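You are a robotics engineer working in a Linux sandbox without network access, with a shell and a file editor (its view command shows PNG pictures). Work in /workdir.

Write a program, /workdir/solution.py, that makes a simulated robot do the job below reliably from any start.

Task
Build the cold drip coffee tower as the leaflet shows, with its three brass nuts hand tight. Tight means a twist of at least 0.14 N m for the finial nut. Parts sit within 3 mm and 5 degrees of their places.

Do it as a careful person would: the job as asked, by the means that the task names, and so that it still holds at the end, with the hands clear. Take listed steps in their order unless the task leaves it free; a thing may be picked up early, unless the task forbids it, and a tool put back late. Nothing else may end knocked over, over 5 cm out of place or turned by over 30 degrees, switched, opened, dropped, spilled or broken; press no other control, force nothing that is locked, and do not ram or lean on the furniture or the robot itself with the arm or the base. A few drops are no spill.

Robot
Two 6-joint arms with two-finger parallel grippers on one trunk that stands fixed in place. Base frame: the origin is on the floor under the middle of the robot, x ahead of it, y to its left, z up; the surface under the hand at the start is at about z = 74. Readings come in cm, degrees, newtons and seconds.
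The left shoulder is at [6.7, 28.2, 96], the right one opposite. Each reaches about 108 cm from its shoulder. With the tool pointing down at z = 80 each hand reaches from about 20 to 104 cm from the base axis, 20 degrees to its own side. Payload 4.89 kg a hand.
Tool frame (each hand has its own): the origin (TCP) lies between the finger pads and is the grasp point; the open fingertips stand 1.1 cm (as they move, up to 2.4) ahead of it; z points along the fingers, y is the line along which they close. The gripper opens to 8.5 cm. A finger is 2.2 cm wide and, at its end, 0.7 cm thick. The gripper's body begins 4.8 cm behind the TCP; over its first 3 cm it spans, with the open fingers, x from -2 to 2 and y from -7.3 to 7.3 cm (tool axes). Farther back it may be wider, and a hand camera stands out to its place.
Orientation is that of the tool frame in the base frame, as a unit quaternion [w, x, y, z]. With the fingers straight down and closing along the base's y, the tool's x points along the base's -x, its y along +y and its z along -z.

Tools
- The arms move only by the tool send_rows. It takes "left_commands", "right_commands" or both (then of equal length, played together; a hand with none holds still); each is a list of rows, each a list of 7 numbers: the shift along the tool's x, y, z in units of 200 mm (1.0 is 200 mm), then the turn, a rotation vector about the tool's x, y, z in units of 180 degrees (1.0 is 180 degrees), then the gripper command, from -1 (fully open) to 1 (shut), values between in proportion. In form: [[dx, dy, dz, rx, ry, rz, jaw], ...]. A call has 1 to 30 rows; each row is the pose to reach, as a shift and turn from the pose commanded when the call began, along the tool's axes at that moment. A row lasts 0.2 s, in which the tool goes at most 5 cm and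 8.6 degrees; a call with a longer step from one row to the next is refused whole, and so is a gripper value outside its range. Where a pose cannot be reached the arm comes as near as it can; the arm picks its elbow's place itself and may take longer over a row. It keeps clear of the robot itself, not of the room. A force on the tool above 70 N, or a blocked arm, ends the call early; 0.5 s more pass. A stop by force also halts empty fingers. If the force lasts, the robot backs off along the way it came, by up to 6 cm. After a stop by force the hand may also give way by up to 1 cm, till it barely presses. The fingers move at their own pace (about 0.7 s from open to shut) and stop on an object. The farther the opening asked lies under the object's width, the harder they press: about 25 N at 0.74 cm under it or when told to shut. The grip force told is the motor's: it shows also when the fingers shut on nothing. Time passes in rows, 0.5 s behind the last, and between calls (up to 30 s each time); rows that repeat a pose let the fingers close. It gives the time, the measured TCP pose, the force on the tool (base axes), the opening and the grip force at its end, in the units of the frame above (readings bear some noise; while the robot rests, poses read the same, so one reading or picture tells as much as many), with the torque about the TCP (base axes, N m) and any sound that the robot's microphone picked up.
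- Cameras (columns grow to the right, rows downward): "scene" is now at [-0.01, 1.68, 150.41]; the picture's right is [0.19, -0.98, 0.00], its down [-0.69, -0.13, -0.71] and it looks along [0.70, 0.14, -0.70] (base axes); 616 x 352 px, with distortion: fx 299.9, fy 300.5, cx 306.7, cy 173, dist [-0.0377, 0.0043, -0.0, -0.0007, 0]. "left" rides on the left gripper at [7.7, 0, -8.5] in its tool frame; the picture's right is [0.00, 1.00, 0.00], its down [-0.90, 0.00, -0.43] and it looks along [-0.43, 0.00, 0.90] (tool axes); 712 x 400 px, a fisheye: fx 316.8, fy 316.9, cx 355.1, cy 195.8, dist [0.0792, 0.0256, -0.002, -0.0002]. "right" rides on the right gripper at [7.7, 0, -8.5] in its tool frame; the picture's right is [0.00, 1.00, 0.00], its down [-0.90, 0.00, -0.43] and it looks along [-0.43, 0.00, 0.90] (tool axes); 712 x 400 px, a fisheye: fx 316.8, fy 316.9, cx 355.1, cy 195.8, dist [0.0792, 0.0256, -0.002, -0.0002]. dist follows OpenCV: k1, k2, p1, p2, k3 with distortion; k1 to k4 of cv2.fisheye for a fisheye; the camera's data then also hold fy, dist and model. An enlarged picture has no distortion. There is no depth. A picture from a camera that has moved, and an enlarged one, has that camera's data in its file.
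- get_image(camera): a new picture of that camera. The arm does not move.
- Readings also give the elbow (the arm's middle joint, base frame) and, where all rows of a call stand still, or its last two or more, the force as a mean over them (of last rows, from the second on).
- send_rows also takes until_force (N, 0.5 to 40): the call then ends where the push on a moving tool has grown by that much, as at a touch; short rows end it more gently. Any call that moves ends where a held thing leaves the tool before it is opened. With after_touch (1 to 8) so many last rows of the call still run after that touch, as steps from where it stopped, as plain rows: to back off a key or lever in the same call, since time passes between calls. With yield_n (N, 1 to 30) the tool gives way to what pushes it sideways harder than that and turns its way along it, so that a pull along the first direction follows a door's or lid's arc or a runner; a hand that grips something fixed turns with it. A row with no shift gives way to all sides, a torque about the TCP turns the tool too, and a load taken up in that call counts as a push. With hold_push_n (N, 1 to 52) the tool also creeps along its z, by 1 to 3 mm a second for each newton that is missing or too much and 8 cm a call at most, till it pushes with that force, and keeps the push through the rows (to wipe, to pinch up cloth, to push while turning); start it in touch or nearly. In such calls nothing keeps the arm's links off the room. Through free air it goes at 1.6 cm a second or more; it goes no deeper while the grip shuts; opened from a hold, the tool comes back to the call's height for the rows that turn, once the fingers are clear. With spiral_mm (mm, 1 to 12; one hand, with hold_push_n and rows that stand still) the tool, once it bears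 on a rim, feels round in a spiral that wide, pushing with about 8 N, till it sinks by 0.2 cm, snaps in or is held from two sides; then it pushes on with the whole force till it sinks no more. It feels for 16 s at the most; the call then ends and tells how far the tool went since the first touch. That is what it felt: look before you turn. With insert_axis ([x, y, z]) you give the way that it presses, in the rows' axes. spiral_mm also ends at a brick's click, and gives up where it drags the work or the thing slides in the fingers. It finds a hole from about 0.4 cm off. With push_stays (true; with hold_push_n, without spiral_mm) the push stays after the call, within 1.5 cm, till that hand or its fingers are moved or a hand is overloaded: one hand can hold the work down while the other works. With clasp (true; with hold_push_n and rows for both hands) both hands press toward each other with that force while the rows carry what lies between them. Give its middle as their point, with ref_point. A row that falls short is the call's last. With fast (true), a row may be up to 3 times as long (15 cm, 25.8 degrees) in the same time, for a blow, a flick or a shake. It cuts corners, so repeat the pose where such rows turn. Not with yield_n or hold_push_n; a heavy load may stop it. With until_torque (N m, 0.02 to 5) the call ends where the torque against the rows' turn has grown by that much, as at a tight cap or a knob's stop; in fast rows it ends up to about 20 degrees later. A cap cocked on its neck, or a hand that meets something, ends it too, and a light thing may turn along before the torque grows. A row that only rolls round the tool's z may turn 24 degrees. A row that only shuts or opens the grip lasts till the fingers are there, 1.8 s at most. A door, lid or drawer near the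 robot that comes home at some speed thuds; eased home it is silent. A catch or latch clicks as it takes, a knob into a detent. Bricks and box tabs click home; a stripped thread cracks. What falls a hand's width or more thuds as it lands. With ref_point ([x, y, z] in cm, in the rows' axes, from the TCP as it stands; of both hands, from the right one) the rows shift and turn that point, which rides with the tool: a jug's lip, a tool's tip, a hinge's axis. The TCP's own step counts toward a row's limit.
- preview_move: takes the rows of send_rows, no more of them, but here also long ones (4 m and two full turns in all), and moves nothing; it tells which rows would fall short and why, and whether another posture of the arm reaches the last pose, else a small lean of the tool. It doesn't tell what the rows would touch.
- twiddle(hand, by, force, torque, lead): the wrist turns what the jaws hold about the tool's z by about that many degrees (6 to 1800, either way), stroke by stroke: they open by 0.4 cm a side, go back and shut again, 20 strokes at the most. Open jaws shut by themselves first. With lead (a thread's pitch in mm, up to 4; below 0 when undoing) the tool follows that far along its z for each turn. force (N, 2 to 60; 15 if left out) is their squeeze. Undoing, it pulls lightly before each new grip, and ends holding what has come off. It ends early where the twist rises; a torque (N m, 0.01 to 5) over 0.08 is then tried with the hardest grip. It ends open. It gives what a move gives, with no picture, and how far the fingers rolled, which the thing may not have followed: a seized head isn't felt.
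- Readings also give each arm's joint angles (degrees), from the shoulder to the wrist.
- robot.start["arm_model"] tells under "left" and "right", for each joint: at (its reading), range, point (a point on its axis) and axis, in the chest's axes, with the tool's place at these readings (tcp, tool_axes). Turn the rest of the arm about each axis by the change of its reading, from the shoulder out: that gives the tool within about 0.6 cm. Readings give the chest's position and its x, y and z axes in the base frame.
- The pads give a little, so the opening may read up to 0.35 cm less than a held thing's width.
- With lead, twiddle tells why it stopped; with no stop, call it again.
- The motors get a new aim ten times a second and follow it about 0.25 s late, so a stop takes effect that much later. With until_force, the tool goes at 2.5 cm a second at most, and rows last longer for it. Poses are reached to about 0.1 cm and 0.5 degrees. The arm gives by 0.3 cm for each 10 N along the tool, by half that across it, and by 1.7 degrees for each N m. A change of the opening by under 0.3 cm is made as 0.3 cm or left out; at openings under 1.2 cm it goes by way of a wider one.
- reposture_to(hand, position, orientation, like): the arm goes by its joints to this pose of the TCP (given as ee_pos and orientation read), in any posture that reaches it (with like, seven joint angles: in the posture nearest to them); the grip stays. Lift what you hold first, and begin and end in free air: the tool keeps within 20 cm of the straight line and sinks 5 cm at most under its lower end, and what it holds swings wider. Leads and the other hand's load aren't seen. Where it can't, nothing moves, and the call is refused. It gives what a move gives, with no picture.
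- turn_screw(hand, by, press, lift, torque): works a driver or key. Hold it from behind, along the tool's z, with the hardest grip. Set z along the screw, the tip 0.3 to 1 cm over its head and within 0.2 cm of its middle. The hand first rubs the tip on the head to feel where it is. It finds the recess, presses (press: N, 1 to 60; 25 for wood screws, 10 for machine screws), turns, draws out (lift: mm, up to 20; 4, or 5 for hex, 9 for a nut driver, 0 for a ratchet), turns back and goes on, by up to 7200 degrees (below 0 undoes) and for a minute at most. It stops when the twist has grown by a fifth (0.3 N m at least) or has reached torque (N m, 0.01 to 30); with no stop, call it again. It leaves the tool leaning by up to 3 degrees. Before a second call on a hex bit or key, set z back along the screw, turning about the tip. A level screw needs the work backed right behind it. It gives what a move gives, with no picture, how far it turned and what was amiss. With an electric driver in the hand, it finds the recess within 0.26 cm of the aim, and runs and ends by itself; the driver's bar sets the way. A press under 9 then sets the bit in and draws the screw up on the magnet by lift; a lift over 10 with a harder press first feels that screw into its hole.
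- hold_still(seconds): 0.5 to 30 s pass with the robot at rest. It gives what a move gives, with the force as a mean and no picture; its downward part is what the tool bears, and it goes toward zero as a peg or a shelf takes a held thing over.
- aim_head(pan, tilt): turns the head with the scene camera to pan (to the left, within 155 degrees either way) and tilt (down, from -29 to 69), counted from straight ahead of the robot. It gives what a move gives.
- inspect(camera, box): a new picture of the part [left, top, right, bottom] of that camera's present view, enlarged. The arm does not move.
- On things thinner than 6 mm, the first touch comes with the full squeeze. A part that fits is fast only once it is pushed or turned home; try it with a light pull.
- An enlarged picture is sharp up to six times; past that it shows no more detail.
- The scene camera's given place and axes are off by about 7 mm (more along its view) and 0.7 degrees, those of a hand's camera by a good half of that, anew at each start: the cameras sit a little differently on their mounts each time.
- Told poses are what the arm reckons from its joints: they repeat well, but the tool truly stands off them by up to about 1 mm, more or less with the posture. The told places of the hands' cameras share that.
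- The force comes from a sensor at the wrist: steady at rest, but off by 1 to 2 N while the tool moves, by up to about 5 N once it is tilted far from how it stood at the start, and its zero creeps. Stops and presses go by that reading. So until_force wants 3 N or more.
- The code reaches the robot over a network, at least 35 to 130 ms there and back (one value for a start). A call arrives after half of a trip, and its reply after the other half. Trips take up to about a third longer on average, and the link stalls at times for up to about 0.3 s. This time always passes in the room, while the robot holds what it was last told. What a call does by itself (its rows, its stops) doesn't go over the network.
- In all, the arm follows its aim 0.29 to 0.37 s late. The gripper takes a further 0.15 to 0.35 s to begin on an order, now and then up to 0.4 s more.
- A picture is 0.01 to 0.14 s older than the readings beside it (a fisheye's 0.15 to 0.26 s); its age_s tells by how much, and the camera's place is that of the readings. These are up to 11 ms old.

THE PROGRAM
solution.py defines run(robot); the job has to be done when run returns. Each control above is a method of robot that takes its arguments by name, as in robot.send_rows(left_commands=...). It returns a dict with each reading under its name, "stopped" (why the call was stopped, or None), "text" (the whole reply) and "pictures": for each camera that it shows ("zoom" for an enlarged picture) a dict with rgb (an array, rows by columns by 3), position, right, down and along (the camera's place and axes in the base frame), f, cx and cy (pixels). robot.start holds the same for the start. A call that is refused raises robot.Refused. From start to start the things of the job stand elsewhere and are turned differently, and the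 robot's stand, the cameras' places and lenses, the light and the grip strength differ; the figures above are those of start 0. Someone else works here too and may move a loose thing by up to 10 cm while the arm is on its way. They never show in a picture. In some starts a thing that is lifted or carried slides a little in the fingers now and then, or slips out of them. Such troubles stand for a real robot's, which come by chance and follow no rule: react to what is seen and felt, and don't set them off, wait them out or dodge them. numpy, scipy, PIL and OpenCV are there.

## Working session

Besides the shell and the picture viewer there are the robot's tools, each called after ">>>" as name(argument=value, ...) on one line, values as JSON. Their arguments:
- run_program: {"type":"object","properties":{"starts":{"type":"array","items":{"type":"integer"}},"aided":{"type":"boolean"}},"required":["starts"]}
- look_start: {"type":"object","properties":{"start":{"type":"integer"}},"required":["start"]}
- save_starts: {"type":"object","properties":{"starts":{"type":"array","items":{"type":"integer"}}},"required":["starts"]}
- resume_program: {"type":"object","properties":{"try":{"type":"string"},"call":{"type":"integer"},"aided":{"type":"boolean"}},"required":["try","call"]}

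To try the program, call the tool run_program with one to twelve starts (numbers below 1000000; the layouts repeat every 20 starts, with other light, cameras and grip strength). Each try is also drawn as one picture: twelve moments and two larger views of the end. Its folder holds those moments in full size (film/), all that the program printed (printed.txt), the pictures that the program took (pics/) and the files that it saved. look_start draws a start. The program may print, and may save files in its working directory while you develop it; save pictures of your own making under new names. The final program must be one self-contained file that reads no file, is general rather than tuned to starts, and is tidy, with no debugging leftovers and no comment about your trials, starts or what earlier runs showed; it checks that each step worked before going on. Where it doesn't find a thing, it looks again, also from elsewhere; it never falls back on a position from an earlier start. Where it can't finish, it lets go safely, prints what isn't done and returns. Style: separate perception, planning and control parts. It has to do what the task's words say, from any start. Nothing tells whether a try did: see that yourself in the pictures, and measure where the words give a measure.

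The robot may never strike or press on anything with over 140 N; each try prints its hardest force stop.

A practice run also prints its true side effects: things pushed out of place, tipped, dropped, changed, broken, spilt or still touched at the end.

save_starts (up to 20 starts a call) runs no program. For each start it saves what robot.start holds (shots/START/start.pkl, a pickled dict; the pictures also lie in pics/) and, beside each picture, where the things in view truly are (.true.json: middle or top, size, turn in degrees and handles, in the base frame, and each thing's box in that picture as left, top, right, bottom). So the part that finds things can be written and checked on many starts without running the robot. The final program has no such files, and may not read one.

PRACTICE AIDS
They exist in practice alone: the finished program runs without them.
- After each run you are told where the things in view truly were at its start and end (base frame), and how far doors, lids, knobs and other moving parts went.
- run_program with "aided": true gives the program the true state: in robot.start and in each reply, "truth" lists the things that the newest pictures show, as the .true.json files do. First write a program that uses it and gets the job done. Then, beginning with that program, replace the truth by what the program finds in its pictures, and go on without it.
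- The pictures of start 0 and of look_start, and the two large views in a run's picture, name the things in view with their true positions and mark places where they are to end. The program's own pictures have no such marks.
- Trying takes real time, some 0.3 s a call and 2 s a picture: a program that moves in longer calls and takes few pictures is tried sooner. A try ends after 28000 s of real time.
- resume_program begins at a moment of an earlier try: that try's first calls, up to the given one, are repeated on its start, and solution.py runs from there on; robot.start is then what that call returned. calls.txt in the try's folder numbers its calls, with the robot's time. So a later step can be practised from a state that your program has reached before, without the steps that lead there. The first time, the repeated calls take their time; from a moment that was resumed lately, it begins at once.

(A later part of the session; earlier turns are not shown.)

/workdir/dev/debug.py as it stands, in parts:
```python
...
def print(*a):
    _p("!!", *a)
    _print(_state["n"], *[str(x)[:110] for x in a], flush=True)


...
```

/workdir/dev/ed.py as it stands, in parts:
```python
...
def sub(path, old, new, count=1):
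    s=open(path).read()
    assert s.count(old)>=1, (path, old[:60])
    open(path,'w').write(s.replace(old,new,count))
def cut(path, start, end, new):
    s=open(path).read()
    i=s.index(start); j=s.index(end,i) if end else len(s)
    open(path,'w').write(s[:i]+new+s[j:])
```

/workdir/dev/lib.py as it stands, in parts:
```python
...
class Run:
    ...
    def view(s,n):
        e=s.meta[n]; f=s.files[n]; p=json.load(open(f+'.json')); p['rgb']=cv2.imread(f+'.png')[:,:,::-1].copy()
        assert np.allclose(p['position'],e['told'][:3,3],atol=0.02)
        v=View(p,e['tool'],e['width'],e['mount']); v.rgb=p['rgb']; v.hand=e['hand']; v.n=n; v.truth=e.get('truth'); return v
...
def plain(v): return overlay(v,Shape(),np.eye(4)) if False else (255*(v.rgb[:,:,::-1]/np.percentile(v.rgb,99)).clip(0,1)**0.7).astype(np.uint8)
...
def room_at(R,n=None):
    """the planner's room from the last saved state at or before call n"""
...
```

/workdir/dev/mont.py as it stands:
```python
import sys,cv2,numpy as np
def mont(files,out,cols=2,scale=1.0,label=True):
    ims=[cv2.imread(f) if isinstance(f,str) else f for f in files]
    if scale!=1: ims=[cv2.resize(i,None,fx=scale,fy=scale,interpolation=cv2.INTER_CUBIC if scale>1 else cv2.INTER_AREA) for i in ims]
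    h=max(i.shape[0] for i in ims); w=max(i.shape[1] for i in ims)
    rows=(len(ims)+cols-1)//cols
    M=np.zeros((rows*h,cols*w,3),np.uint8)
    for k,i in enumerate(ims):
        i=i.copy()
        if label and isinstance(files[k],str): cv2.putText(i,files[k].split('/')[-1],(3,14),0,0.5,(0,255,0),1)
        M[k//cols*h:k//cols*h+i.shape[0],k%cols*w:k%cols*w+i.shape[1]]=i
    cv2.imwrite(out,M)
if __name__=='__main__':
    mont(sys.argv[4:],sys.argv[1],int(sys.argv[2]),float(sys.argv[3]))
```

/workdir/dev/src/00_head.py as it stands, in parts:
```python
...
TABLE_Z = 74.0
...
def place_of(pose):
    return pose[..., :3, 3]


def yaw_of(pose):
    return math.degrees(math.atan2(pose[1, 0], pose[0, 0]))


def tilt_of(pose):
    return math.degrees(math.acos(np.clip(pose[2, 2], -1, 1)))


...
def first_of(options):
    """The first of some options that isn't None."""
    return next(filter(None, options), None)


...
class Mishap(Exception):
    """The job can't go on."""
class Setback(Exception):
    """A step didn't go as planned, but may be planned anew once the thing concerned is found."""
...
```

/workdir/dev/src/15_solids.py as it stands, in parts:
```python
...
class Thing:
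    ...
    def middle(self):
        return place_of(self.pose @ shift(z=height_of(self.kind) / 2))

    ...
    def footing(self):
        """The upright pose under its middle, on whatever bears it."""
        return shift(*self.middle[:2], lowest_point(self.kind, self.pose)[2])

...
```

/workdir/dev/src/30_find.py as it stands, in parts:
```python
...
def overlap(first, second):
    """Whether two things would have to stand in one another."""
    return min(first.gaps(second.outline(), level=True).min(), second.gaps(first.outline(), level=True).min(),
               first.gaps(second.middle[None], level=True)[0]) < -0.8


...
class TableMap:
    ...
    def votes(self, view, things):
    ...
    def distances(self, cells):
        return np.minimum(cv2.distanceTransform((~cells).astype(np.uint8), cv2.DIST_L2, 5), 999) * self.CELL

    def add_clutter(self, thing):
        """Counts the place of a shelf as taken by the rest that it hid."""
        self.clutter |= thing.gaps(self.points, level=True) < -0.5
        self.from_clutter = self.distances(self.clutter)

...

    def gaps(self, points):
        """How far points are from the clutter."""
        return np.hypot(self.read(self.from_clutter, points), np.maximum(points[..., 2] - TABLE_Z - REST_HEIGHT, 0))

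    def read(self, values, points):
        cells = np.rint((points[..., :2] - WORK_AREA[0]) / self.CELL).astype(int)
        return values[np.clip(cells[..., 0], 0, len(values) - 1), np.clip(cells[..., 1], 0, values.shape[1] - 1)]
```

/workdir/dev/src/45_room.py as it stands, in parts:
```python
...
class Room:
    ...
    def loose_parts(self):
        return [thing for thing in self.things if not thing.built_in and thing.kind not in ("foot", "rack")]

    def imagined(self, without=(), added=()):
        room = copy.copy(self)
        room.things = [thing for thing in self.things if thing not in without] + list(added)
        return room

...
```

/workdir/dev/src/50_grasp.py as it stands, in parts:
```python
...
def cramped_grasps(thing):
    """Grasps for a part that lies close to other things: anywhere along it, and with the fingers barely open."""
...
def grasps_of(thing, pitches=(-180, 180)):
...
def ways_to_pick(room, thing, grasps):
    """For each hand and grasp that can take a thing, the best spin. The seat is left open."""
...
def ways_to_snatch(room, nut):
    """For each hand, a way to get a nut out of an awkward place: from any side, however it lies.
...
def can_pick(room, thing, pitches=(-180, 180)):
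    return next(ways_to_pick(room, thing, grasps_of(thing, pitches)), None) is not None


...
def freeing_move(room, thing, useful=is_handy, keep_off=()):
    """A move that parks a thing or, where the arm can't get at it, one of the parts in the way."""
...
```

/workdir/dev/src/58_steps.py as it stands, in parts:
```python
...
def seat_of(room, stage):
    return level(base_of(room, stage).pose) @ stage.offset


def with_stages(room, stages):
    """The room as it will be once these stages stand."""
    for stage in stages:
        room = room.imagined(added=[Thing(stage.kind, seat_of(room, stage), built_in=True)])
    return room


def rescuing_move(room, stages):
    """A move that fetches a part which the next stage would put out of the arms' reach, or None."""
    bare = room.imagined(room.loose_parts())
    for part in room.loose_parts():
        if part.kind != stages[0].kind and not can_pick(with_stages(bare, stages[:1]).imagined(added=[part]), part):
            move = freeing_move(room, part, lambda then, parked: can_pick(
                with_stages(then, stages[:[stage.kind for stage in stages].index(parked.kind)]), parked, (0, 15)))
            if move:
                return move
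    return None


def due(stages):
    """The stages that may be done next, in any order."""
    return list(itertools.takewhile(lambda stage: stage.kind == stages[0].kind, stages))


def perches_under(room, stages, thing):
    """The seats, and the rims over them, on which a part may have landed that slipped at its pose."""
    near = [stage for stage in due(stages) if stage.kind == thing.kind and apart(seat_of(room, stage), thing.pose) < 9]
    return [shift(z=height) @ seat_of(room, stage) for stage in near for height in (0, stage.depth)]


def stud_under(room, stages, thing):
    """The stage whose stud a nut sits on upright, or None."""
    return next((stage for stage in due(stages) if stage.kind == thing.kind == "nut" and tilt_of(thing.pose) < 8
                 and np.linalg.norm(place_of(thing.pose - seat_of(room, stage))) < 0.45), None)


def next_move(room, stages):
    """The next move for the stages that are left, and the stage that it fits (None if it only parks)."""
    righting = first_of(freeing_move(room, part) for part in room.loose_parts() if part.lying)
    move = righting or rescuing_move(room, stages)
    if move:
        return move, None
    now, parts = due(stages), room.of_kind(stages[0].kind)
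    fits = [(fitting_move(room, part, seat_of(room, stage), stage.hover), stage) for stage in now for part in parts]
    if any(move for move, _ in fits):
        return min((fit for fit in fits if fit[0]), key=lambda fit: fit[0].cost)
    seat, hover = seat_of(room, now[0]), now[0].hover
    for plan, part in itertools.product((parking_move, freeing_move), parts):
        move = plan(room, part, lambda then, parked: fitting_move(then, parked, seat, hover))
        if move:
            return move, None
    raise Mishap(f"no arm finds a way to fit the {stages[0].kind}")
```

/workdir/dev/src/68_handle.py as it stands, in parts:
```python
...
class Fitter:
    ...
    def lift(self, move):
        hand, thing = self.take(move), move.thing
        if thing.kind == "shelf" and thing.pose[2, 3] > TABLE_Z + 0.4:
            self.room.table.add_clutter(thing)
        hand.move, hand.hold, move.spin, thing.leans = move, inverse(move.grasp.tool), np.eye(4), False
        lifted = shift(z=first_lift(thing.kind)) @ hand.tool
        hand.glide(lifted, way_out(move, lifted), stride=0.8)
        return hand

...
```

>>> run_program(starts=[55,58,59,60,61,63,64,66])

```text
start 55: the program ran to its end; ended at 1834 s after 666 calls; force stops 0; side effects: none; picture: runs/040_start55/film.png
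truly, at the start (base frame, cm): tower foot middle [86.7, 20.0, 75.7], turned -90.0 degrees; long column middle [90.0, -14.8, 82.2], turned -88.0 degrees; studded column middle [84.0, -14.9, 81.2], turned -88.0 degrees; long column middle [90.2, -19.9, 82.2], turned -88.0 degrees; studded column middle [84.2, -20.1, 81.2], turned -88.0 degrees; long column middle [90.3, -25.1, 82.2], turned -88.0 degrees; studded column middle [84.3, -25.3, 81.2], turned -88.0 degrees; tower shelf middle [73.8, 39.4, 76.0], turned 81.0 degrees; tower shelf middle [97.5, 37.0, 76.0], turned -89.0 degrees; carafe middle [92.3, 52.1, 78.0], turned -89.0 degrees; carafe funnel middle [89.2, 61.9, 75.0], turned 163.0 degrees; filter holder middle [70.7, 60.5, 75.5], turned -36.0 degrees; filter disc middle [73.4, -29.5, 75.1], turned -134.0 degrees; amber grounds barrel middle [103.6, -18.0, 76.9], turned -123.0 degrees; drip spreader middle [71.9, -15.7, 74.8], turned 114.0 degrees; drip valve middle [68.6, 8.2, 75.7], turned -143.0 degrees
truly, at the end (base frame, cm): tower foot middle [76.0, 10.6, 75.7], turned -96.0 degrees; long column middle [81.2, 10.0, 83.2], turned -99.0 degrees; studded column middle [71.3, 5.7, 95.2], turned -99.0 degrees; long column middle [72.5, 16.4, 83.2], turned -96.0 degrees; studded column middle [72.5, 16.4, 95.2], turned -95.0 degrees; long column middle [71.3, 5.7, 83.2], turned -99.0 degrees; studded column middle [81.2, 10.0, 95.2], turned -101.0 degrees; tower shelf middle [76.5, 10.6, 88.4], turned -96.0 degrees; tower shelf middle [76.6, 10.5, 99.6], turned -96.0 degrees; carafe middle [75.0, 10.8, 80.0], turned -125.0 degrees; carafe funnel middle [75.0, 10.8, 84.1], turned 127.0 degrees; filter holder middle [75.0, 10.8, 89.0], turned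 -73.0 degrees; filter disc middle [75.0, 10.8, 90.5], turned -101.0 degrees; amber grounds barrel middle [75.0, 10.8, 92.7], turned -109.0 degrees; drip spreader middle [74.9, 10.9, 95.7], turned 129.0 degrees; drip valve middle [75.2, 10.7, 100.5], turned -90.0 degrees
666 The tower stands, with its three nuts tight.

start 58: the program ran to its end; ended at 1763 s after 648 calls; force stops 0; side effects: none; picture: runs/040_start58/film.png
truly, at the start (base frame, cm): tower foot middle [81.9, 3.0, 75.7], turned -89.0 degrees; long column middle [80.8, -21.8, 82.2], turned -72.0 degrees; studded column middle [75.1, -23.6, 81.2], turned -72.0 degrees; long column middle [82.4, -26.7, 82.2], turned -72.0 degrees; studded column middle [76.7, -28.6, 81.2], turned -72.0 degrees; long column middle [84.0, -31.7, 82.2], turned -72.0 degrees; studded column middle [78.3, -33.5, 81.2], turned -72.0 degrees; tower shelf middle [70.3, 23.2, 76.0], turned -89.0 degrees; tower shelf middle [86.5, 19.4, 76.0], turned 178.0 degrees; carafe middle [88.9, 49.6, 78.0], turned 114.0 degrees; carafe funnel middle [72.6, 45.9, 75.0], turned -57.0 degrees; filter holder middle [83.0, 35.1, 75.5], turned -68.0 degrees; filter disc middle [87.7, -12.1, 75.1], turned -31.0 degrees; amber grounds barrel middle [98.0, -4.8, 76.9], turned 110.0 degrees; drip spreader middle [96.7, -30.2, 74.8], turned 80.0 degrees; drip valve middle [67.4, -9.3, 75.7], turned -57.0 degrees
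truly, at the end (base frame, cm): tower foot middle [73.3, -4.6, 75.7], turned -97.0 degrees; long column middle [69.9, 1.3, 83.2], turned -9.0 degrees; studded column middle [69.8, 1.2, 95.2], turned -10.0 degrees; long column middle [68.5, -9.5, 83.2], turned 83.0 degrees; studded column middle [68.5, -9.5, 95.2], turned 84.0 degrees; long column middle [78.5, -5.3, 83.2], turned -6.0 degrees; studded column middle [78.5, -5.3, 95.2], turned -3.0 degrees; tower shelf middle [73.9, -4.7, 88.4], turned -97.0 degrees; tower shelf middle [73.8, -4.7, 99.6], turned -97.0 degrees; carafe middle [72.3, -4.6, 80.0], turned 77.0 degrees; carafe funnel middle [72.3, -4.6, 84.1], turned -104.0 degrees; filter holder middle [72.3, -4.5, 89.0], turned -75.0 degrees; filter disc middle [72.3, -4.5, 90.5], turned 53.0 degrees; amber grounds barrel middle [72.3, -4.4, 92.7], turned 83.0 degrees; drip spreader middle [72.3, -4.5, 95.7], turned 102.0 degrees; drip valve middle [72.3, -4.5, 100.5], turned -85.0 degrees
648 The tower stands, with its three nuts tight.

start 59: the program ran to its end; ended at 1803 s after 663 calls; force stops 0; side effects: none; picture: runs/040_start59/film.png
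truly, at the start (base frame, cm): tower foot middle [89.6, 9.8, 75.7], turned 6.0 degrees; long column middle [86.0, -18.8, 82.2], turned -90.0 degrees; studded column middle [80.0, -18.8, 81.2], turned -90.0 degrees; long column middle [86.0, -24.0, 82.2], turned -90.0 degrees; studded column middle [80.0, -24.0, 81.2], turned -90.0 degrees; long column middle [86.0, -29.2, 82.2], turned -90.0 degrees; studded column middle [80.0, -29.2, 81.2], turned -90.0 degrees; tower shelf middle [67.4, 29.8, 76.0], turned 100.0 degrees; tower shelf middle [90.8, 32.5, 76.0], turned 106.0 degrees; carafe middle [94.2, 49.8, 78.0], turned -33.0 degrees; carafe funnel middle [71.4, 55.1, 75.0], turned 1.0 degrees; filter holder middle [80.8, 57.0, 75.5], turned -62.0 degrees; filter disc middle [79.7, -9.2, 75.1], turned 133.0 degrees; amber grounds barrel middle [79.6, -37.8, 76.9], turned -145.0 degrees; drip spreader middle [66.2, -27.1, 74.8], turned 52.0 degrees; drip valve middle [95.1, -13.5, 75.7], turned 84.0 degrees
truly, at the end (base frame, cm): tower foot middle [73.8, 3.9, 75.7], turned -17.0 degrees; long column middle [77.7, -1.6, 83.2], turned 162.0 degrees; studded column middle [67.4, 1.6, 95.2], turned 161.0 degrees; long column middle [67.4, 1.5, 83.2], turned 160.0 degrees; studded column middle [77.7, -1.6, 95.2], turned 162.0 degrees; long column middle [75.3, 8.9, 83.2], turned -17.0 degrees; studded column middle [75.3, 8.9, 95.2], turned -17.0 degrees; tower shelf middle [74.0, 4.5, 88.4], turned -17.0 degrees; tower shelf middle [73.9, 4.5, 99.6], turned -17.0 degrees; carafe middle [73.5, 2.9, 80.0], turned -59.0 degrees; carafe funnel middle [73.5, 2.9, 84.1], turned -35.0 degrees; filter holder middle [73.5, 3.0, 89.0], turned -128.0 degrees; filter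 disc middle [73.5, 2.9, 90.5], turned 107.0 degrees; amber grounds barrel middle [73.5, 3.0, 92.7], turned -81.0 degrees; drip spreader middle [73.5, 2.9, 95.7], turned 75.0 degrees; drip valve middle [73.4, 3.0, 100.5], turned 88.0 degrees
51 Setback: the nut isn't where it should be
663 The tower stands, with its three nuts tight.

start 60: the program ran to its end; ended at 1706 s after 624 calls; force stops 0; side effects: none; picture: runs/040_start60/film.png
truly, at the start (base frame, cm): tower foot middle [82.9, 18.0, 75.7], turned -90.0 degrees; long column middle [78.9, -16.2, 82.2], turned -84.0 degrees; studded column middle [72.9, -16.8, 81.2], turned -84.0 degrees; long column middle [79.5, -21.3, 82.2], turned -84.0 degrees; studded column middle [73.5, -22.0, 81.2], turned -84.0 degrees; long column middle [80.0, -26.5, 82.2], turned -84.0 degrees; studded column middle [74.1, -27.2, 81.2], turned -84.0 degrees; tower shelf middle [76.3, 39.6, 76.0], turned -36.0 degrees; tower shelf middle [103.2, 22.3, 74.6], turned 10.0 degrees; carafe middle [67.8, 61.6, 78.0], turned -3.0 degrees; carafe funnel middle [84.6, 61.2, 75.0], turned 121.0 degrees; filter holder middle [97.9, 51.0, 75.5], turned -128.0 degrees; filter disc middle [84.5, 3.5, 75.1], turned -53.0 degrees; amber grounds barrel middle [89.1, -27.5, 76.9], turned 75.0 degrees; drip spreader middle [63.5, -21.7, 74.8], turned -142.0 degrees; drip valve middle [72.6, -0.5, 75.7], turned 97.0 degrees
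truly, at the end (base frame, cm): tower foot middle [76.7, 12.6, 75.7], turned -97.0 degrees; long column middle [73.3, 18.4, 83.2], turned -97.0 degrees; studded column middle [81.9, 11.9, 95.2], turned -6.0 degrees; long column middle [81.9, 11.9, 83.2], turned -96.0 degrees; studded column middle [73.3, 18.4, 95.2], turned 173.0 degrees; long column middle [72.0, 7.7, 83.2], turned 80.0 degrees; studded column middle [72.0, 7.7, 95.2], turned 80.0 degrees; tower shelf middle [77.3, 12.5, 88.4], turned -97.0 degrees; tower shelf middle [77.3, 12.5, 99.6], turned -97.0 degrees; carafe middle [75.7, 12.6, 80.0], turned -50.0 degrees; carafe funnel middle [75.7, 12.6, 84.1], turned 84.0 degrees; filter holder middle [75.7, 12.7, 89.0], turned -154.0 degrees; filter disc middle [75.7, 12.7, 90.5], turned -51.0 degrees; amber grounds barrel middle [75.7, 12.6, 92.7], turned 108.0 degrees; drip spreader middle [75.6, 12.7, 95.7], turned -109.0 degrees; drip valve middle [75.8, 12.6, 100.5], turned 110.0 degrees
624 The tower stands, with its three nuts tight.

start 61: the program ran to its end; ended at 1439 s after 509 calls; force stops 0; side effects: none; picture: runs/040_start61/film.png
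truly, at the start (base frame, cm): tower foot middle [80.5, 7.8, 75.7], turned 5.0 degrees; long column middle [88.1, -27.9, 82.2], turned -74.0 degrees; studded column middle [82.4, -29.6, 81.2], turned -74.0 degrees; long column middle [89.6, -32.9, 82.2], turned -74.0 degrees; studded column middle [83.8, -34.6, 81.2], turned -74.0 degrees; long column middle [91.1, -37.9, 82.2], turned -74.0 degrees; studded column middle [85.3, -39.6, 81.2], turned -74.0 degrees; tower shelf middle [73.8, 28.0, 76.0], turned 86.0 degrees; tower shelf middle [93.2, 26.2, 76.0], turned -93.0 degrees; carafe middle [86.5, 52.5, 78.0], turned 9.0 degrees; carafe funnel middle [77.0, 47.4, 75.0], turned -25.0 degrees; filter holder middle [88.7, 40.2, 75.5], turned 80.0 degrees; filter disc middle [65.8, 9.0, 75.1], turned -90.0 degrees; amber grounds barrel middle [86.7, -14.8, 76.9], turned 121.0 degrees; drip spreader middle [68.7, -38.2, 74.8], turned -71.0 degrees; drip valve middle [69.1, -10.6, 75.7], turned -46.0 degrees
truly, at the end (base frame, cm): tower foot middle [71.5, 1.7, 75.7], turned 1.0 degrees; long column middle [71.4, 7.0, 83.2], turned 1.0 degrees; studded column middle [71.4, 7.0, 95.2], turned 2.0 degrees; long column middle [66.2, -2.4, 83.3], turned 2.0 degrees; studded column middle [66.2, -2.4, 95.2], turned 3.0 degrees; long column middle [76.9, -2.3, 83.2], turned -1.0 degrees; studded column middle [76.9, -2.3, 95.2], turned -2.0 degrees; tower shelf middle [71.5, 2.4, 88.4], turned 1.0 degrees; tower shelf middle [71.5, 2.4, 99.6], turned 1.0 degrees; carafe middle [71.5, 0.8, 80.0], turned -30.0 degrees; carafe funnel middle [71.5, 0.8, 84.1], turned -74.0 degrees; filter holder middle [71.5, 0.8, 89.1], turned 41.0 degrees; filter disc middle [71.5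, 0.7, 90.5], turned -89.0 degrees; amber grounds barrel middle [71.5, 0.8, 92.7], turned 131.0 degrees; drip spreader middle [71.5, 0.8, 95.8], turned -30.0 degrees; drip valve middle [69.1, -10.6, 75.7], turned -46.0 degrees
186 Setback: the shelf slipped out of the fingers
508 Stopped: no arm finds a way to fit the nut
509 Not done: nut, valve, water glass, lid

start 63: the program ran to its end; ended at 1647 s after 615 calls; force stops 0; side effects: none; picture: runs/040_start63/film.png
truly, at the start (base frame, cm): tower foot middle [82.5, 0.0, 75.7], turned -78.0 degrees; long column middle [79.7, -21.5, 82.2], turned -87.0 degrees; studded column middle [73.7, -21.8, 81.2], turned -87.0 degrees; long column middle [80.0, -26.7, 82.2], turned -87.0 degrees; studded column middle [74.0, -27.0, 81.2], turned -87.0 degrees; long column middle [80.3, -31.9, 82.2], turned -87.0 degrees; studded column middle [74.3, -32.2, 81.2], turned -87.0 degrees; tower shelf middle [69.6, 24.9, 76.0], turned -92.0 degrees; tower shelf middle [96.0, 28.4, 75.9], turned 97.0 degrees; carafe middle [86.7, 48.2, 78.0], turned 21.0 degrees; carafe funnel middle [75.2, 41.2, 75.0], turned -117.0 degrees; filter holder middle [65.5, 44.2, 75.5], turned 96.0 degrees; filter disc middle [64.2, 8.9, 75.1], turned -95.0 degrees; amber grounds barrel middle [78.8, -49.5, 76.9], turned 171.0 degrees; drip spreader middle [64.6, -30.0, 74.8], turned -113.0 degrees; drip valve middle [67.7, -13.1, 75.7], turned -156.0 degrees
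truly, at the end (base frame, cm): tower foot middle [75.1, 0.1, 75.7], turned -54.0 degrees; long column middle [79.4, 3.2, 83.2], turned -54.0 degrees; studded column middle [79.4, 3.2, 95.2], turned -54.0 degrees; long column middle [68.7, 2.0, 83.2], turned -54.0 degrees; studded column middle [68.7, 2.1, 95.2], turned -53.0 degrees; long column middle [74.9, -6.7, 83.2], turned -54.0 degrees; studded column middle [74.9, -6.7, 95.2], turned -52.0 degrees; tower shelf middle [75.6, 0.4, 88.4], turned -54.0 degrees; tower shelf middle [75.6, 0.4, 99.6], turned -54.0 degrees; carafe middle [74.3, -0.5, 80.0], turned -13.0 degrees; carafe funnel middle [74.4, -0.5, 84.1], turned -152.0 degrees; filter holder middle [74.3, -0.4, 89.0], turned 62.0 degrees; filter disc middle [74.4, -0.4, 90.5], turned -110.0 degrees; amber grounds barrel middle [74.4, -0.4, 92.7], turned -142.0 degrees; drip spreader middle [74.4, -0.5, 95.7], turned -97.0 degrees; drip valve middle [74.4, -0.5, 100.5], turned -131.0 degrees
615 The tower stands, with its three nuts tight.

start 64: the program ran to its end; ended at 1749 s after 635 calls; force stops 0; side effects: none; picture: runs/040_start64/film.png
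truly, at the start (base frame, cm): tower foot middle [80.5, 22.9, 75.7], turned -107.0 degrees; long column middle [81.5, -7.2, 82.2], turned -84.0 degrees; studded column middle [75.5, -7.9, 81.2], turned -84.0 degrees; long column middle [82.1, -12.4, 82.2], turned -84.0 degrees; studded column middle [76.1, -13.0, 81.2], turned -84.0 degrees; long column middle [82.7, -17.5, 82.2], turned -84.0 degrees; studded column middle [76.7, -18.2, 81.2], turned -84.0 degrees; tower shelf middle [73.9, 45.5, 76.0], turned -88.0 degrees; tower shelf middle [91.9, 46.0, 76.0], turned -5.0 degrees; carafe middle [87.3, 64.4, 78.0], turned -9.0 degrees; carafe funnel middle [68.1, 69.3, 75.0], turned 62.0 degrees; filter holder middle [67.1, 57.9, 75.5], turned -91.0 degrees; filter disc middle [65.7, -22.1, 75.1], turned -8.0 degrees; amber grounds barrel middle [97.6, 23.4, 76.9], turned -15.0 degrees; drip spreader middle [64.2, -8.3, 74.8], turned -95.0 degrees; drip valve middle [63.8, 30.6, 75.7], turned -110.0 degrees
truly, at the end (base frame, cm): tower foot middle [75.5, 16.2, 75.7], turned -95.0 degrees; long column middle [80.7, 15.7, 83.2], turned -95.0 degrees; studded column middle [80.7, 15.7, 95.2], turned -5.0 degrees; long column middle [70.9, 11.1, 83.2], turned -94.0 degrees; studded column middle [70.9, 11.1, 95.2], turned -93.0 degrees; long column middle [71.9, 21.9, 83.2], turned -4.0 degrees; studded column middle [71.9, 21.9, 95.2], turned 177.0 degrees; tower shelf middle [76.1, 16.1, 99.6], turned -95.0 degrees; tower shelf middle [76.0, 16.1, 88.4], turned -95.0 degrees; carafe middle [74.6, 16.2, 80.0], turned -66.0 degrees; carafe funnel middle [74.6, 16.1, 84.1], turned 17.0 degrees; filter holder middle [74.5, 16.3, 89.0], turned -135.0 degrees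; filter disc middle [74.5, 16.3, 90.5], turned 17.0 degrees; amber grounds barrel middle [74.5, 16.3, 92.7], turned -21.0 degrees; drip spreader middle [74.5, 16.3, 95.7], turned -80.0 degrees; drip valve middle [74.5, 16.2, 100.5], turned -115.0 degrees
75 Setback: the fingers didn't get hold of the carafe
635 The tower stands, with its three nuts tight.

start 66: the program ran to its end; ended at 2086 s after 750 calls; force stops 0; side effects: none; picture: runs/040_start66/film.png
truly, at the start (base frame, cm): tower foot middle [88.7, 5.2, 75.7], turned -94.0 degrees; long column middle [84.8, -13.5, 82.2], turned -51.0 degrees; studded column middle [80.1, -17.3, 81.2], turned -51.0 degrees; long column middle [88.0, -17.6, 82.2], turned -51.0 degrees; studded column middle [83.3, -21.3, 81.2], turned -51.0 degrees; long column middle [91.2, -21.6, 82.2], turned -51.0 degrees; studded column middle [86.6, -25.4, 81.2], turned -51.0 degrees; tower shelf middle [68.0, 31.8, 76.0], turned -172.0 degrees; tower shelf middle [94.3, 32.7, 76.0], turned 63.0 degrees; carafe middle [90.3, 55.0, 78.0], turned -10.0 degrees; carafe funnel middle [80.5, 43.9, 75.0], turned -102.0 degrees; filter holder middle [68.4, 51.0, 75.5], turned -72.0 degrees; filter disc middle [99.8, -8.7, 75.1], turned -84.0 degrees; amber grounds barrel middle [67.7, -37.4, 76.9], turned 165.0 degrees; drip spreader middle [77.3, -34.8, 74.8], turned -159.0 degrees; drip valve middle [73.8, 7.4, 75.7], turned -155.0 degrees
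truly, at the end (base frame, cm): tower foot middle [75.9, 5.7, 75.7], turned -48.0 degrees; long column middle [76.5, -1.1, 83.2], turned -50.0 degrees; studded column middle [69.3, 6.9, 95.2], turned -141.0 degrees; long column middle [69.3, 6.9, 83.2], turned -49.0 degrees; studded column middle [79.8, 9.3, 95.2], turned -47.0 degrees; long column middle [79.8, 9.3, 83.2], turned -47.0 degrees; studded column middle [76.5, -1.0, 95.2], turned -51.0 degrees; tower shelf middle [76.3, 6.1, 99.6], turned -48.0 degrees; tower shelf middle [76.4, 6.1, 88.4], turned -48.0 degrees; carafe middle [75.2, 5.0, 80.0], turned -52.0 degrees; carafe funnel middle [75.2, 5.0, 84.1], turned -123.0 degrees; filter holder middle [75.2, 5.2, 89.0], turned -109.0 degrees; amber grounds barrel middle [75.2, 5.1, 92.7], turned -163.0 degrees; drip spreader middle [75.2, 5.2, 95.7], turned -137.0 degrees; drip valve middle [75.2, 5.1, 100.5], turned -153.0 degrees; water flask middle [75.2, 5.1, 105.1], turned 106.0 degrees
123 Setback: the fingers didn't get hold of the funnel
305 Setback: the studded column slipped out of the fingers
750 The tower stands, with its three nuts tight.
```

```bash
cd /workdir; sort -k3 -n /tmp/memlog.txt | head -2; grep -c leant runs/040*/debug.txt; grep -E "^\[|!!|stock" runs/040_start61/debug.txt | cut -c1-200 | tail -22; cat > /tmp/t.py <<'E'
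exec(open('/workdir/dev/lib.py').read())
room,stages=room_at(Run(40,61))
for t in room.things:
    if not t.built_in or t.kind in('foot','nut'): print(t.kind,t.middle.round(1),round(tilt_of(t.pose)),t.built_in, round(yaw_of(t.pose)))
nut=[t for t in room.loose_parts() if t.kind=='nut'][0]
print('ways',[(w.hand,w.grasp.pitch) for w in ways_to_pick(room,nut,grasps_of(nut)+cramped_grasps(nut))],len(list(ways_to_snatch(room,nut))))
for st in stages[:3]: print(st.kind,place_of(seat_of(room,st)))
E
python /tmp/t.py
```

```text
04:48:20 MemAvailable: 1037740 kB
04:55:01 MemAvailable: 1064312 kB
runs/040_start55/debug.txt:0
runs/040_start58/debug.txt:0
runs/040_start59/debug.txt:0
runs/040_start60/debug.txt:0
runs/040_start61/debug.txt:0
runs/040_start63/debug.txt:0
runs/040_start64/debug.txt:0
runs/040_start66/debug.txt:0
[95 t=278 cpu=29] FIT carafe left pitch 0 from [86.5  52.44 74.  ] to [71.56  0.88 76.  ]
[111 t=321 cpu=30] FIT funnel left pitch 0 from [77.04 47.34 74.  ] to [71.5   0.7  83.08]
[127 t=359 cpu=31] FIT long column right pitch 0 from [ 91.19 -37.76  75.  ] to [76.94 -2.36 76.  ]
[144 t=409 cpu=32] FIT long column right pitch 0 from [ 89.67 -32.78  75.  ] to [66.18 -2.35 76.  ]
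[160 t=451 cpu=33] FIT long column right pitch 0 from [ 88.15 -27.81  75.  ] to [71.43  7.09 76.  ]
[176 t=492 cpu=33] FIT shelf left pitch 0 from [75.36 27.8  75.45] to [71.52  0.85 87.8 ]
!! Setback: the shelf slipped out of the fingers
[199 t=566 cpu=44] FIT shelf left pitch 0 from [68.66 23.26 76.09] to [71.5   0.72 87.8 ]
[216 t=613 cpu=46] FIT filter holder left pitch 0 from [88.74 40.   74.  ] to [71.5   0.72 87.5 ]
[232 t=654 cpu=47] FIT filter disc right pitch 15 from [ 73.69 -23.55  74.  ] to [71.53  0.71 89.4 ]
[248 t=699 cpu=49] FIT barrel right pitch 0 from [ 86.8  -14.74  74.  ] to [71.55  0.91 89.8 ]
[263 t=735 cpu=50] FIT spreader right pitch 0 from [ 68.66 -38.02  74.  ] to [71.52  0.9  94.88]
[279 t=774 cpu=52] FIT studded column right pitch 0 from [ 85.45 -39.51  75.  ] to [77.03 -2.13 89.  ]
[295 t=818 cpu=54] FIT studded column right pitch 0 from [ 83.93 -34.54  75.  ] to [66.18 -2.31 89.  ]
[311 t=860 cpu=55] FIT studded column right pitch 0 from [ 82.41 -29.56  75.  ] to [71.49  7.15 89.  ]
[327 t=905 cpu=57] FIT shelf left pitch 0 from [91.71 25.99 75.2 ] to [71.57  0.88 99.  ]
[346 t=962 cpu=59] FIT nut left pitch 15 from [65.66 38.64 74.  ] to [ 71.38   7.04 100.77]
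[362 t=1003] TIGHTEN [ 71.41   6.92 100.77]
[427 t=1195 cpu=60] FIT nut right pitch 15 from [ 77.94 -15.06  74.  ] to [ 76.94  -2.29 100.77]
[443 t=1238] TIGHTEN [ 76.9   -2.09 100.77]
!! Stopped: no arm finds a way to fit the nut
!! Not done: nut, valve, water glass, lid
foot [71.5  0.7 75.8] 0 True 1
rack [ 86.8 -33.7  74.8] 0 False -73
nut [68.2 17.6 75.3] 0 False 0
nut [ 71.4   7.  101.5] 0 True -19
nut [ 76.9  -2.1 101.5] 0 True 21
valve [ 69.1 -10.4  75.7] 0 False 0
water glass [95.3 -3.5 78.5] 0 False 0
lid [ 64.1 -19.7  75.4] 0 False 0
ways [] 0
nut [ 66.158  -2.279 100.77 ]
valve [71.532  0.908 98.8  ]
water glass [ 71.532   0.908 100.6  ]
```

```bash
cd /workdir; grep -n -A22 "^\[176" runs/040_start61/debug.txt | cut -c1-220; cat >> /tmp/t.py <<'E'
tm=room.table; print('from clutter',tm.read(tm.from_clutter,nut.middle[None]))
tm.clutter[:]=False; tm.from_clutter=tm.distances(tm.clutter)
print('ways w/o clutter',[(w.hand,w.grasp.pitch) for w in ways_to_pick(room,nut,grasps_of(nut))])
R=Run(40,61); ns=[n for n in R.meta if 186<n<204]; print(ns)
cv2.imwrite('/tmp/a.png',np.hstack([cv2.resize(plain(R.view(n)),(400,400)) for n in ns[:4]]))
E
python /tmp/t.py | tail -3
```

```text
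98:[176 t=492 cpu=33] FIT shelf left pitch 0 from [75.36 27.8  75.45] to [71.52  0.85 87.8 ]
99-   see#179 foot* at [71.5   0.72 74.  ] moved [-0.02 -0.14  0.  ] rot [-0.   -0.   -0.11] score 0.64
100-   see#181 shelf at [75.4  27.81 75.4 ] moved [ 0.05  0.   -0.05] rot [-0.21  0.12 -0.16] score 0.90
101-   feel#183 free off [ 0.03 -0.03  0.02] F [0.3 0.1 0. ] T [-0.01  0.03  0.03]
102-   grip 5.20 -> 6.19 33N F [ 0.3 -0.1  0.2]
103-   STOP 186 send_rows stopped in row 22 (left hand): the held thing left the tool; the commanded pose is now the measured one
104-   TEXT 186 heard: thud
105-!! Setback: the shelf slipped out of the fingers
106-   search shelf from [76.83 17.6  94.61]
107-   strayed shelf [189, 193, 196] cpu=43 ['at [68.58 23.4  76.71] tilt 5 score 0.78', 'at [68.58 23.4  76.71] tilt 5~ score 0.68', 'at [68.58 23.4  76.71] tilt 5~ score 0.68']
108-   see#199 shelf at [68.66 23.26 76.09] moved [ 0.06 -0.09 -0.02] rot [0.1  0.01 0.04] score 0.97
109-[199 t=566 cpu=44] FIT shelf left pitch 0 from [68.66 23.26 76.09] to [71.5   0.72 87.8 ]
110-   see#201 foot* at [71.5   0.71 74.  ] moved [ 0. -0.  0.] rot [0.   0.   0.02] score 0.68
111-   see#203 shelf at [68.58 23.32 76.13] moved [-0.08  0.05  0.03] rot [ 0.03 -0.21  0.07] score 0.92
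112-   feel#205 free off [ 0.    0.03 -0.01] F [ 0.4 -0.2  0.4] T [0.03 0.04 0.03]
113-   grip 4.35 -> 5.40 37N F [ 0.7 -0.5  0.3]
114-   carry#208 t=596.0 [72. 26. 82.] [76. 19. 82.] [76. 19. 97.] [76.  1. 97.]
115-   held#209 shelf slip [-0.06  0.03  0.07  0.63  0.63 -0.77] score 0.84
116-   feel#211 free off [ 0.05 -0.02  0.01] F [ 0.  -0.3 -1.2] T [ 0.02 -0.05  0.01]
117-   feel#213 touch off [0.03 0.03 2.  ] F [ 0.2 -0.3  0.4] T [0.06 0.01 0.02]
118-   proud 0.00 side [0.03 0.03]
119-   see#216 shelf at [71.5   0.72 87.8 ] moved [ 0.    0.01 -0.  ] rot [ 0.01  0.05 -0.01] score 0.91
120-[216 t=613 cpu=46] FIT filter holder left pitch 0 from [88.74 40.   74.  ] to [71.5   0.72 87.5 ]
from clutter [0.]
ways w/o clutter [('left', 0), ('left', 15), ('left', -15), ('left', 30), ('right', 30), ('left', -30), ('right', -30), ('left', 38), ('right', 38), ('left', -38), ('right', -38), ('left', 45), ('right', 45), ('left', -45), ('right', -45)]
[189, 193, 196, 199, 201, 203]
```

View /tmp/a.png

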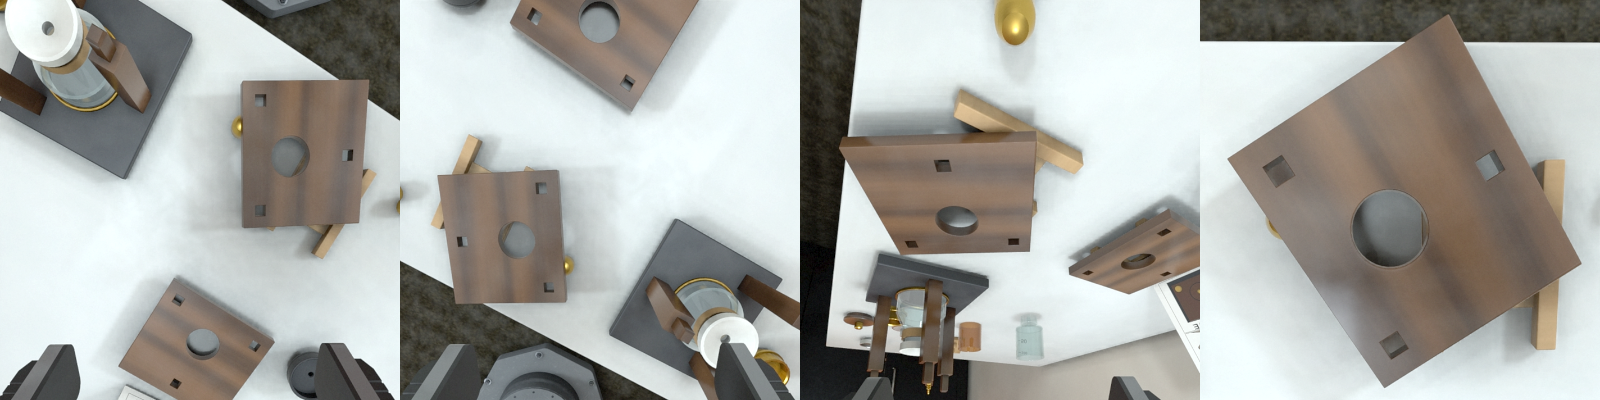

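```bash
cd /workdir; for d in runs/0{24,29,34,37,38,40}_*; do [ -f $d/debug.txt ] || continue; r=$(tail -1 $d/printed.txt | cut -c1-28); echo "$(basename $d) | $r | $(grep -A1 '!! Setback' $d/debug.txt | grep -v '^--' | sed -e 's/!! Setback: the //; s/ out of the fingers//; s/fingers didn.t get hold of the/MISS/; s/isn.t where it should be/GONE/; s/   search .* from//' | tr -s ' ' | tr '\n' ' ' | cut -c1-170)"; done
```

```text
024_start22 | 625 The tower stands, with i | lid slipped  [ 80.16 -11.08 85.3 ] 
024_start24 | 740 The tower stands, with i | long column slipped  [79.68 6.67 79.52] long column GONE  [78.45 61.96 74. ] filter holder slipped  [75.81 32.43 92.29] 
024_start25 | 653 The tower stands, with i | MISS funnel  [61.89 47.39 74. ] 
024_start26 | 690 The tower stands, with i | MISS barrel  [ 67.64 -37.44 74. ] 
024_start27 | 639 The tower stands, with i | 
024_start28 | 727 The tower stands, with i | 
024_start29 | 718 The tower stands, with i | MISS foot  [79.06 15.04 74. ] 
024_start32 | 654 The tower stands, with i | 
029_start33 | 3814 Not done: nut, nut, nut | MISS spreader  [ 76.9 -24.38 74. ] nut doesn't go home  carry#496 t=1338.2 [ 74. 4. 108.] [74. 4. 89.] [68. -4. 89.] [68. -4. 81.] nut doesn't go home  carry#610 t=1609.5
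029_start34 | 656 The tower stands, with i | 
029_start35 | 681 The tower stands, with i | 
029_start36 | 633 The tower stands, with i | 
029_start37 | 324 Not done: shelf, nut, nu | carafe GONE  [94.76 38.8 74. ] shelf slipped  [73.77 0.73 94.54] 
029_start38 | 666 The tower stands, with i | 
029_start39 | 688 The tower stands, with i | 
029_start40 | 652 The tower stands, with i | 
034_start41 | 656 The tower stands, with i | MISS nut  [ 77.91 -15.17 74. ] 
034_start42 | 603 The tower stands, with i | 
034_start43 | 653 The tower stands, with i | MISS funnel  [75.21 41.15 74. ] 
034_start44 | 667 The tower stands, with i | MISS filter disc  [ 65.68 -22.04 74. ] 
034_start50 | ValueError: max() iterable a | MISS foot  [87.19 2.09 74. ] 
034_start51 | 602 The tower stands, with i | 
034_start53 | 656 The tower stands, with i | 
034_start57 | 476 Not done: nut, nut, nut, | nut slipped  [ 74.92 -5.29 101.87] nut has come off its stud  [ 75.06 -5.28 100.77] nut has come off its stud  [ 74.92 -5.17 100.77] nut has come off its stud  [ 75.06 -5
037_start45 | 626 The tower stands, with i | 
037_start46 | 632 The tower stands, with i | 
037_start47 | 699 The tower stands, with i | long column slipped  [ 83.78 -22.93 93.54] shelf slipped  [93.22 31.15 92.53] MISS nut  [70.75 -9.01 74. ] 
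037_start48 | 654 Not done: nut, valve, wa | long column slipped  [ 79.58 -22.25 93.49] nut slipped  [ 68.22 -21.86 105.23] nut slipped  [ 73.52 -23.57 85.11] 
037_start49 | 675 The tower stands, with i | nut GONE  [63.68 -3.96 74. ] 
037_start52 | 390 Not done: filter holder, | MISS filter holder  [68.37 57.62 74. ] filter holder slipped  [77.92 29.25 81.19] 
037_start54 | 394 Not done: shelf, nut, nu | carafe slipped  [77.61 52.84 80.5 ] shelf slipped  [71.3 32.73 95.74] 
037_start70 | 826 The tower stands, with i | nut slipped  [86.04 12.04 76.88] MISS foot  [94.26 3.7 74. ] 
038_start56 | 633 The tower stands, with i | spreader slipped  [76.28 -9.19 82.98] 
038_start62 | 585 The tower stands, with i | 
038_start65 | 628 The tower stands, with i | MISS foot  [85.57 9.27 74. ] 
040_start55 | 666 The tower stands, with i | 
040_start58 | 648 The tower stands, with i | 
040_start59 | 663 The tower stands, with i | nut GONE  [67.9 2.5 74. ] 
040_start60 | 624 The tower stands, with i | 
040_start61 | 509 Not done: nut, valve, wa | shelf slipped  [76.83 17.6 94.61] 
040_start63 | 615 The tower stands, with i | 
040_start64 | 635 The tower stands, with i | MISS carafe  [87.21 64.4 74. ] 
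040_start66 | 750 The tower stands, with i | MISS funnel  [80.48 43.79 74. ] studded column slipped  [78.68 -6.47 91.6 ] 
```

```bash
cd /workdir; cat > /tmp/e.py <<'E'
exec(open('/workdir/dev/ed.py').read())
cut('58_steps.py','def rescuing_move','def perches_under','''def due(stages):
    """The stages that may be done next, in any order."""
    return list(itertools.takewhile(lambda stage: stage.kind == stages[0].kind, stages))


def rescuing_move(room, stages):
    """A move that fetches a part which the next stages would put out of the arms' reach, or None."""
    soon = room.imagined(room.loose_parts(), [Thing(stage.kind, seat_of(room, stage)) for stage in due(stages)])
    waits = {stage.kind: stages[:max(index, len(due(stages)))] for index, stage in enumerate(stages) if index}

    def is_safe(then, parked):
        return can_pick(with_stages(then, waits[parked.kind]), parked, (0, 15))

    return first_of(freeing_move(room, part, is_safe) for part in room.loose_parts()
                    if part.kind in waits and not can_pick(soon.imagined(added=[part]), part))


''')
sub('58_steps.py','''    raise Mishap(f"no arm finds a way to fit the {stages[0].kind}")''','''    raise Setback(f"no arm finds a way to fit the {stages[0].kind}", parts[0])''')
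cut('30_find.py','    def add_clutter','    def gaps(self, points):','''    def add_clutter(self, thing, known=()):
        """Counts a thing's place as taken by what it hid, except round the known things that were under it."""
        taken = thing.gaps(self.points, level=True) < -0.5
        for other in known:
            if other is not thing and overlap(thing, other):
                taken &= other.gaps(self.points, level=True) > 3
        self.clutter |= taken
        self.from_clutter = self.distances(self.clutter)

    def revise(self, views, things, found):
        """Brings the clutter up to date round a thing that was found; a place is bare if one picture shows it so."""
        plain, wooden = (sum(self.votes(view, masked)[row] for view in views)
                         for row, masked in enumerate((things, things + [found])))
        stood_on = (found.gaps(self.points, level=True) < 0) & (found.footing[2, 3] < TABLE_Z + 0.1 and not found.leans)
        self.clutter = (self.clutter | (wooden > 1)) & (plain == 0) & ~stood_on
        self.from_clutter = self.distances(self.clutter)

''')
sub('68_handle.py','self.room.table.add_clutter(thing)','self.room.table.add_clutter(thing, self.room.things)')
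E
python /tmp/e.py; cat dev/simplan.py; grep -n "Mishap" dev/*.py
```

```text
exec(open('/workdir/dev/lib.py').read())
S=pickle.load(open('/workdir/dev/stock.pkl','rb')); MP=pickle.load(open('/workdir/dev/maps.pkl','rb'))
def room_of(s):
    st=start_of(s); th=[Thing("full rack" if t[0]=="rack" else t[0],*t[1:]) for t in S[s] if t[0]!='leaflet']; tm=TableMap.__new__(TableMap); vars(tm).update(MP[s])
    room=Room({h:Arm(st,h) for h in HANDS}); room.furnish(th,tm); return room
def do(room,m,hover,log):
    t=m.thing; T=t.pose@m.spin@m.grasp.tool; a=T@shift(z=-m.grasp.back_off); G=m.seat@m.grasp.tool
    if room.route(m.hand,HOMES[m.hand],a,m.grasp.width+1.4) is None: log.append('NOROUTE-IN')
    car=carry(inverse(m.grasp.tool),thinned(SHAPES[t.kind].edges,80)[:,:3])
    if room.imagined([t]).route(m.hand,way_out(m,shift(z=first_lift(t.kind))@T),shift(z=hover)@G,m.grasp.width,car) is None: log.append('NOROUTE-CARRY')
    if t.kind=='shelf' and t.pose[2,3]>74.4: room.table.add_clutter(t)
    t.pose=landing(t.kind,m.seat)
    if room.route(m.hand,shift(z=hover)@G,HOMES[m.hand],m.grasp.width+.9) is None: log.append('NOROUTE-OUT')
def sim(s,jit=0):
    room=room_of(s); foot=room.of_kind('foot')[0]; log=[]; t0=time.time(); p0=place_of(foot.pose)[:2].round()
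    try:
        for it in range(20):
            tow=plan_tow(room,foot)
            if tow is None: break
            if tow.in_the_way:
                m=freeing_move(room,tow.in_the_way[0],keep_off=tow.path)
                do(room,m,hover_height(m.thing.kind),log); log.append('park '+m.thing.kind)
            else:
                h=unit((tow.path[-1]@tow.post-tow.path[0]@tow.post)[:2,3]); m=peg_moves(room,foot,tow.post,h)[0]
                foot.pose=tow.path[min(10,len(tow.path)-1)]; log.append(f'T{m.hand[0]}{m.grasp.pitch or ""}')
        log.append(f'{p0}->{place_of(foot.pose)[:2].round()}'); foot.built_in=True
        stages=list(LEAFLET)
        for it in range(50):
            if not stages: break
            m,st=next_move(room,stages); do(room,m,st.hover if st else hover_height(m.thing.kind),log)
            if st: m.thing.built_in=True; stages=[x for x in stages if x is not st]
            if st and st.kind=='nut': log.append('t'+tightening_hand(room,m.thing)[0])
            log.append(f'{m.thing.kind[:4] if st else m.thing.kind[:5].upper()}:{m.hand[0]}{m.grasp.pitch or ""}')
    except Mishap as e: log.append('!!!'+str(e))
    print(s,round(time.time()-t0),' '.join(log),flush=True)
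if __name__=='__main__':
    for s in sys.argv[1:]: sim(int(s))
dev/mc.py:63:    except Mishap as e: res='FAIL'
dev/mcre.py:15:    except Mishap as e: res='FAIL'
dev/simplan.py:34:    except Mishap as e: log.append('!!!'+str(e))
```

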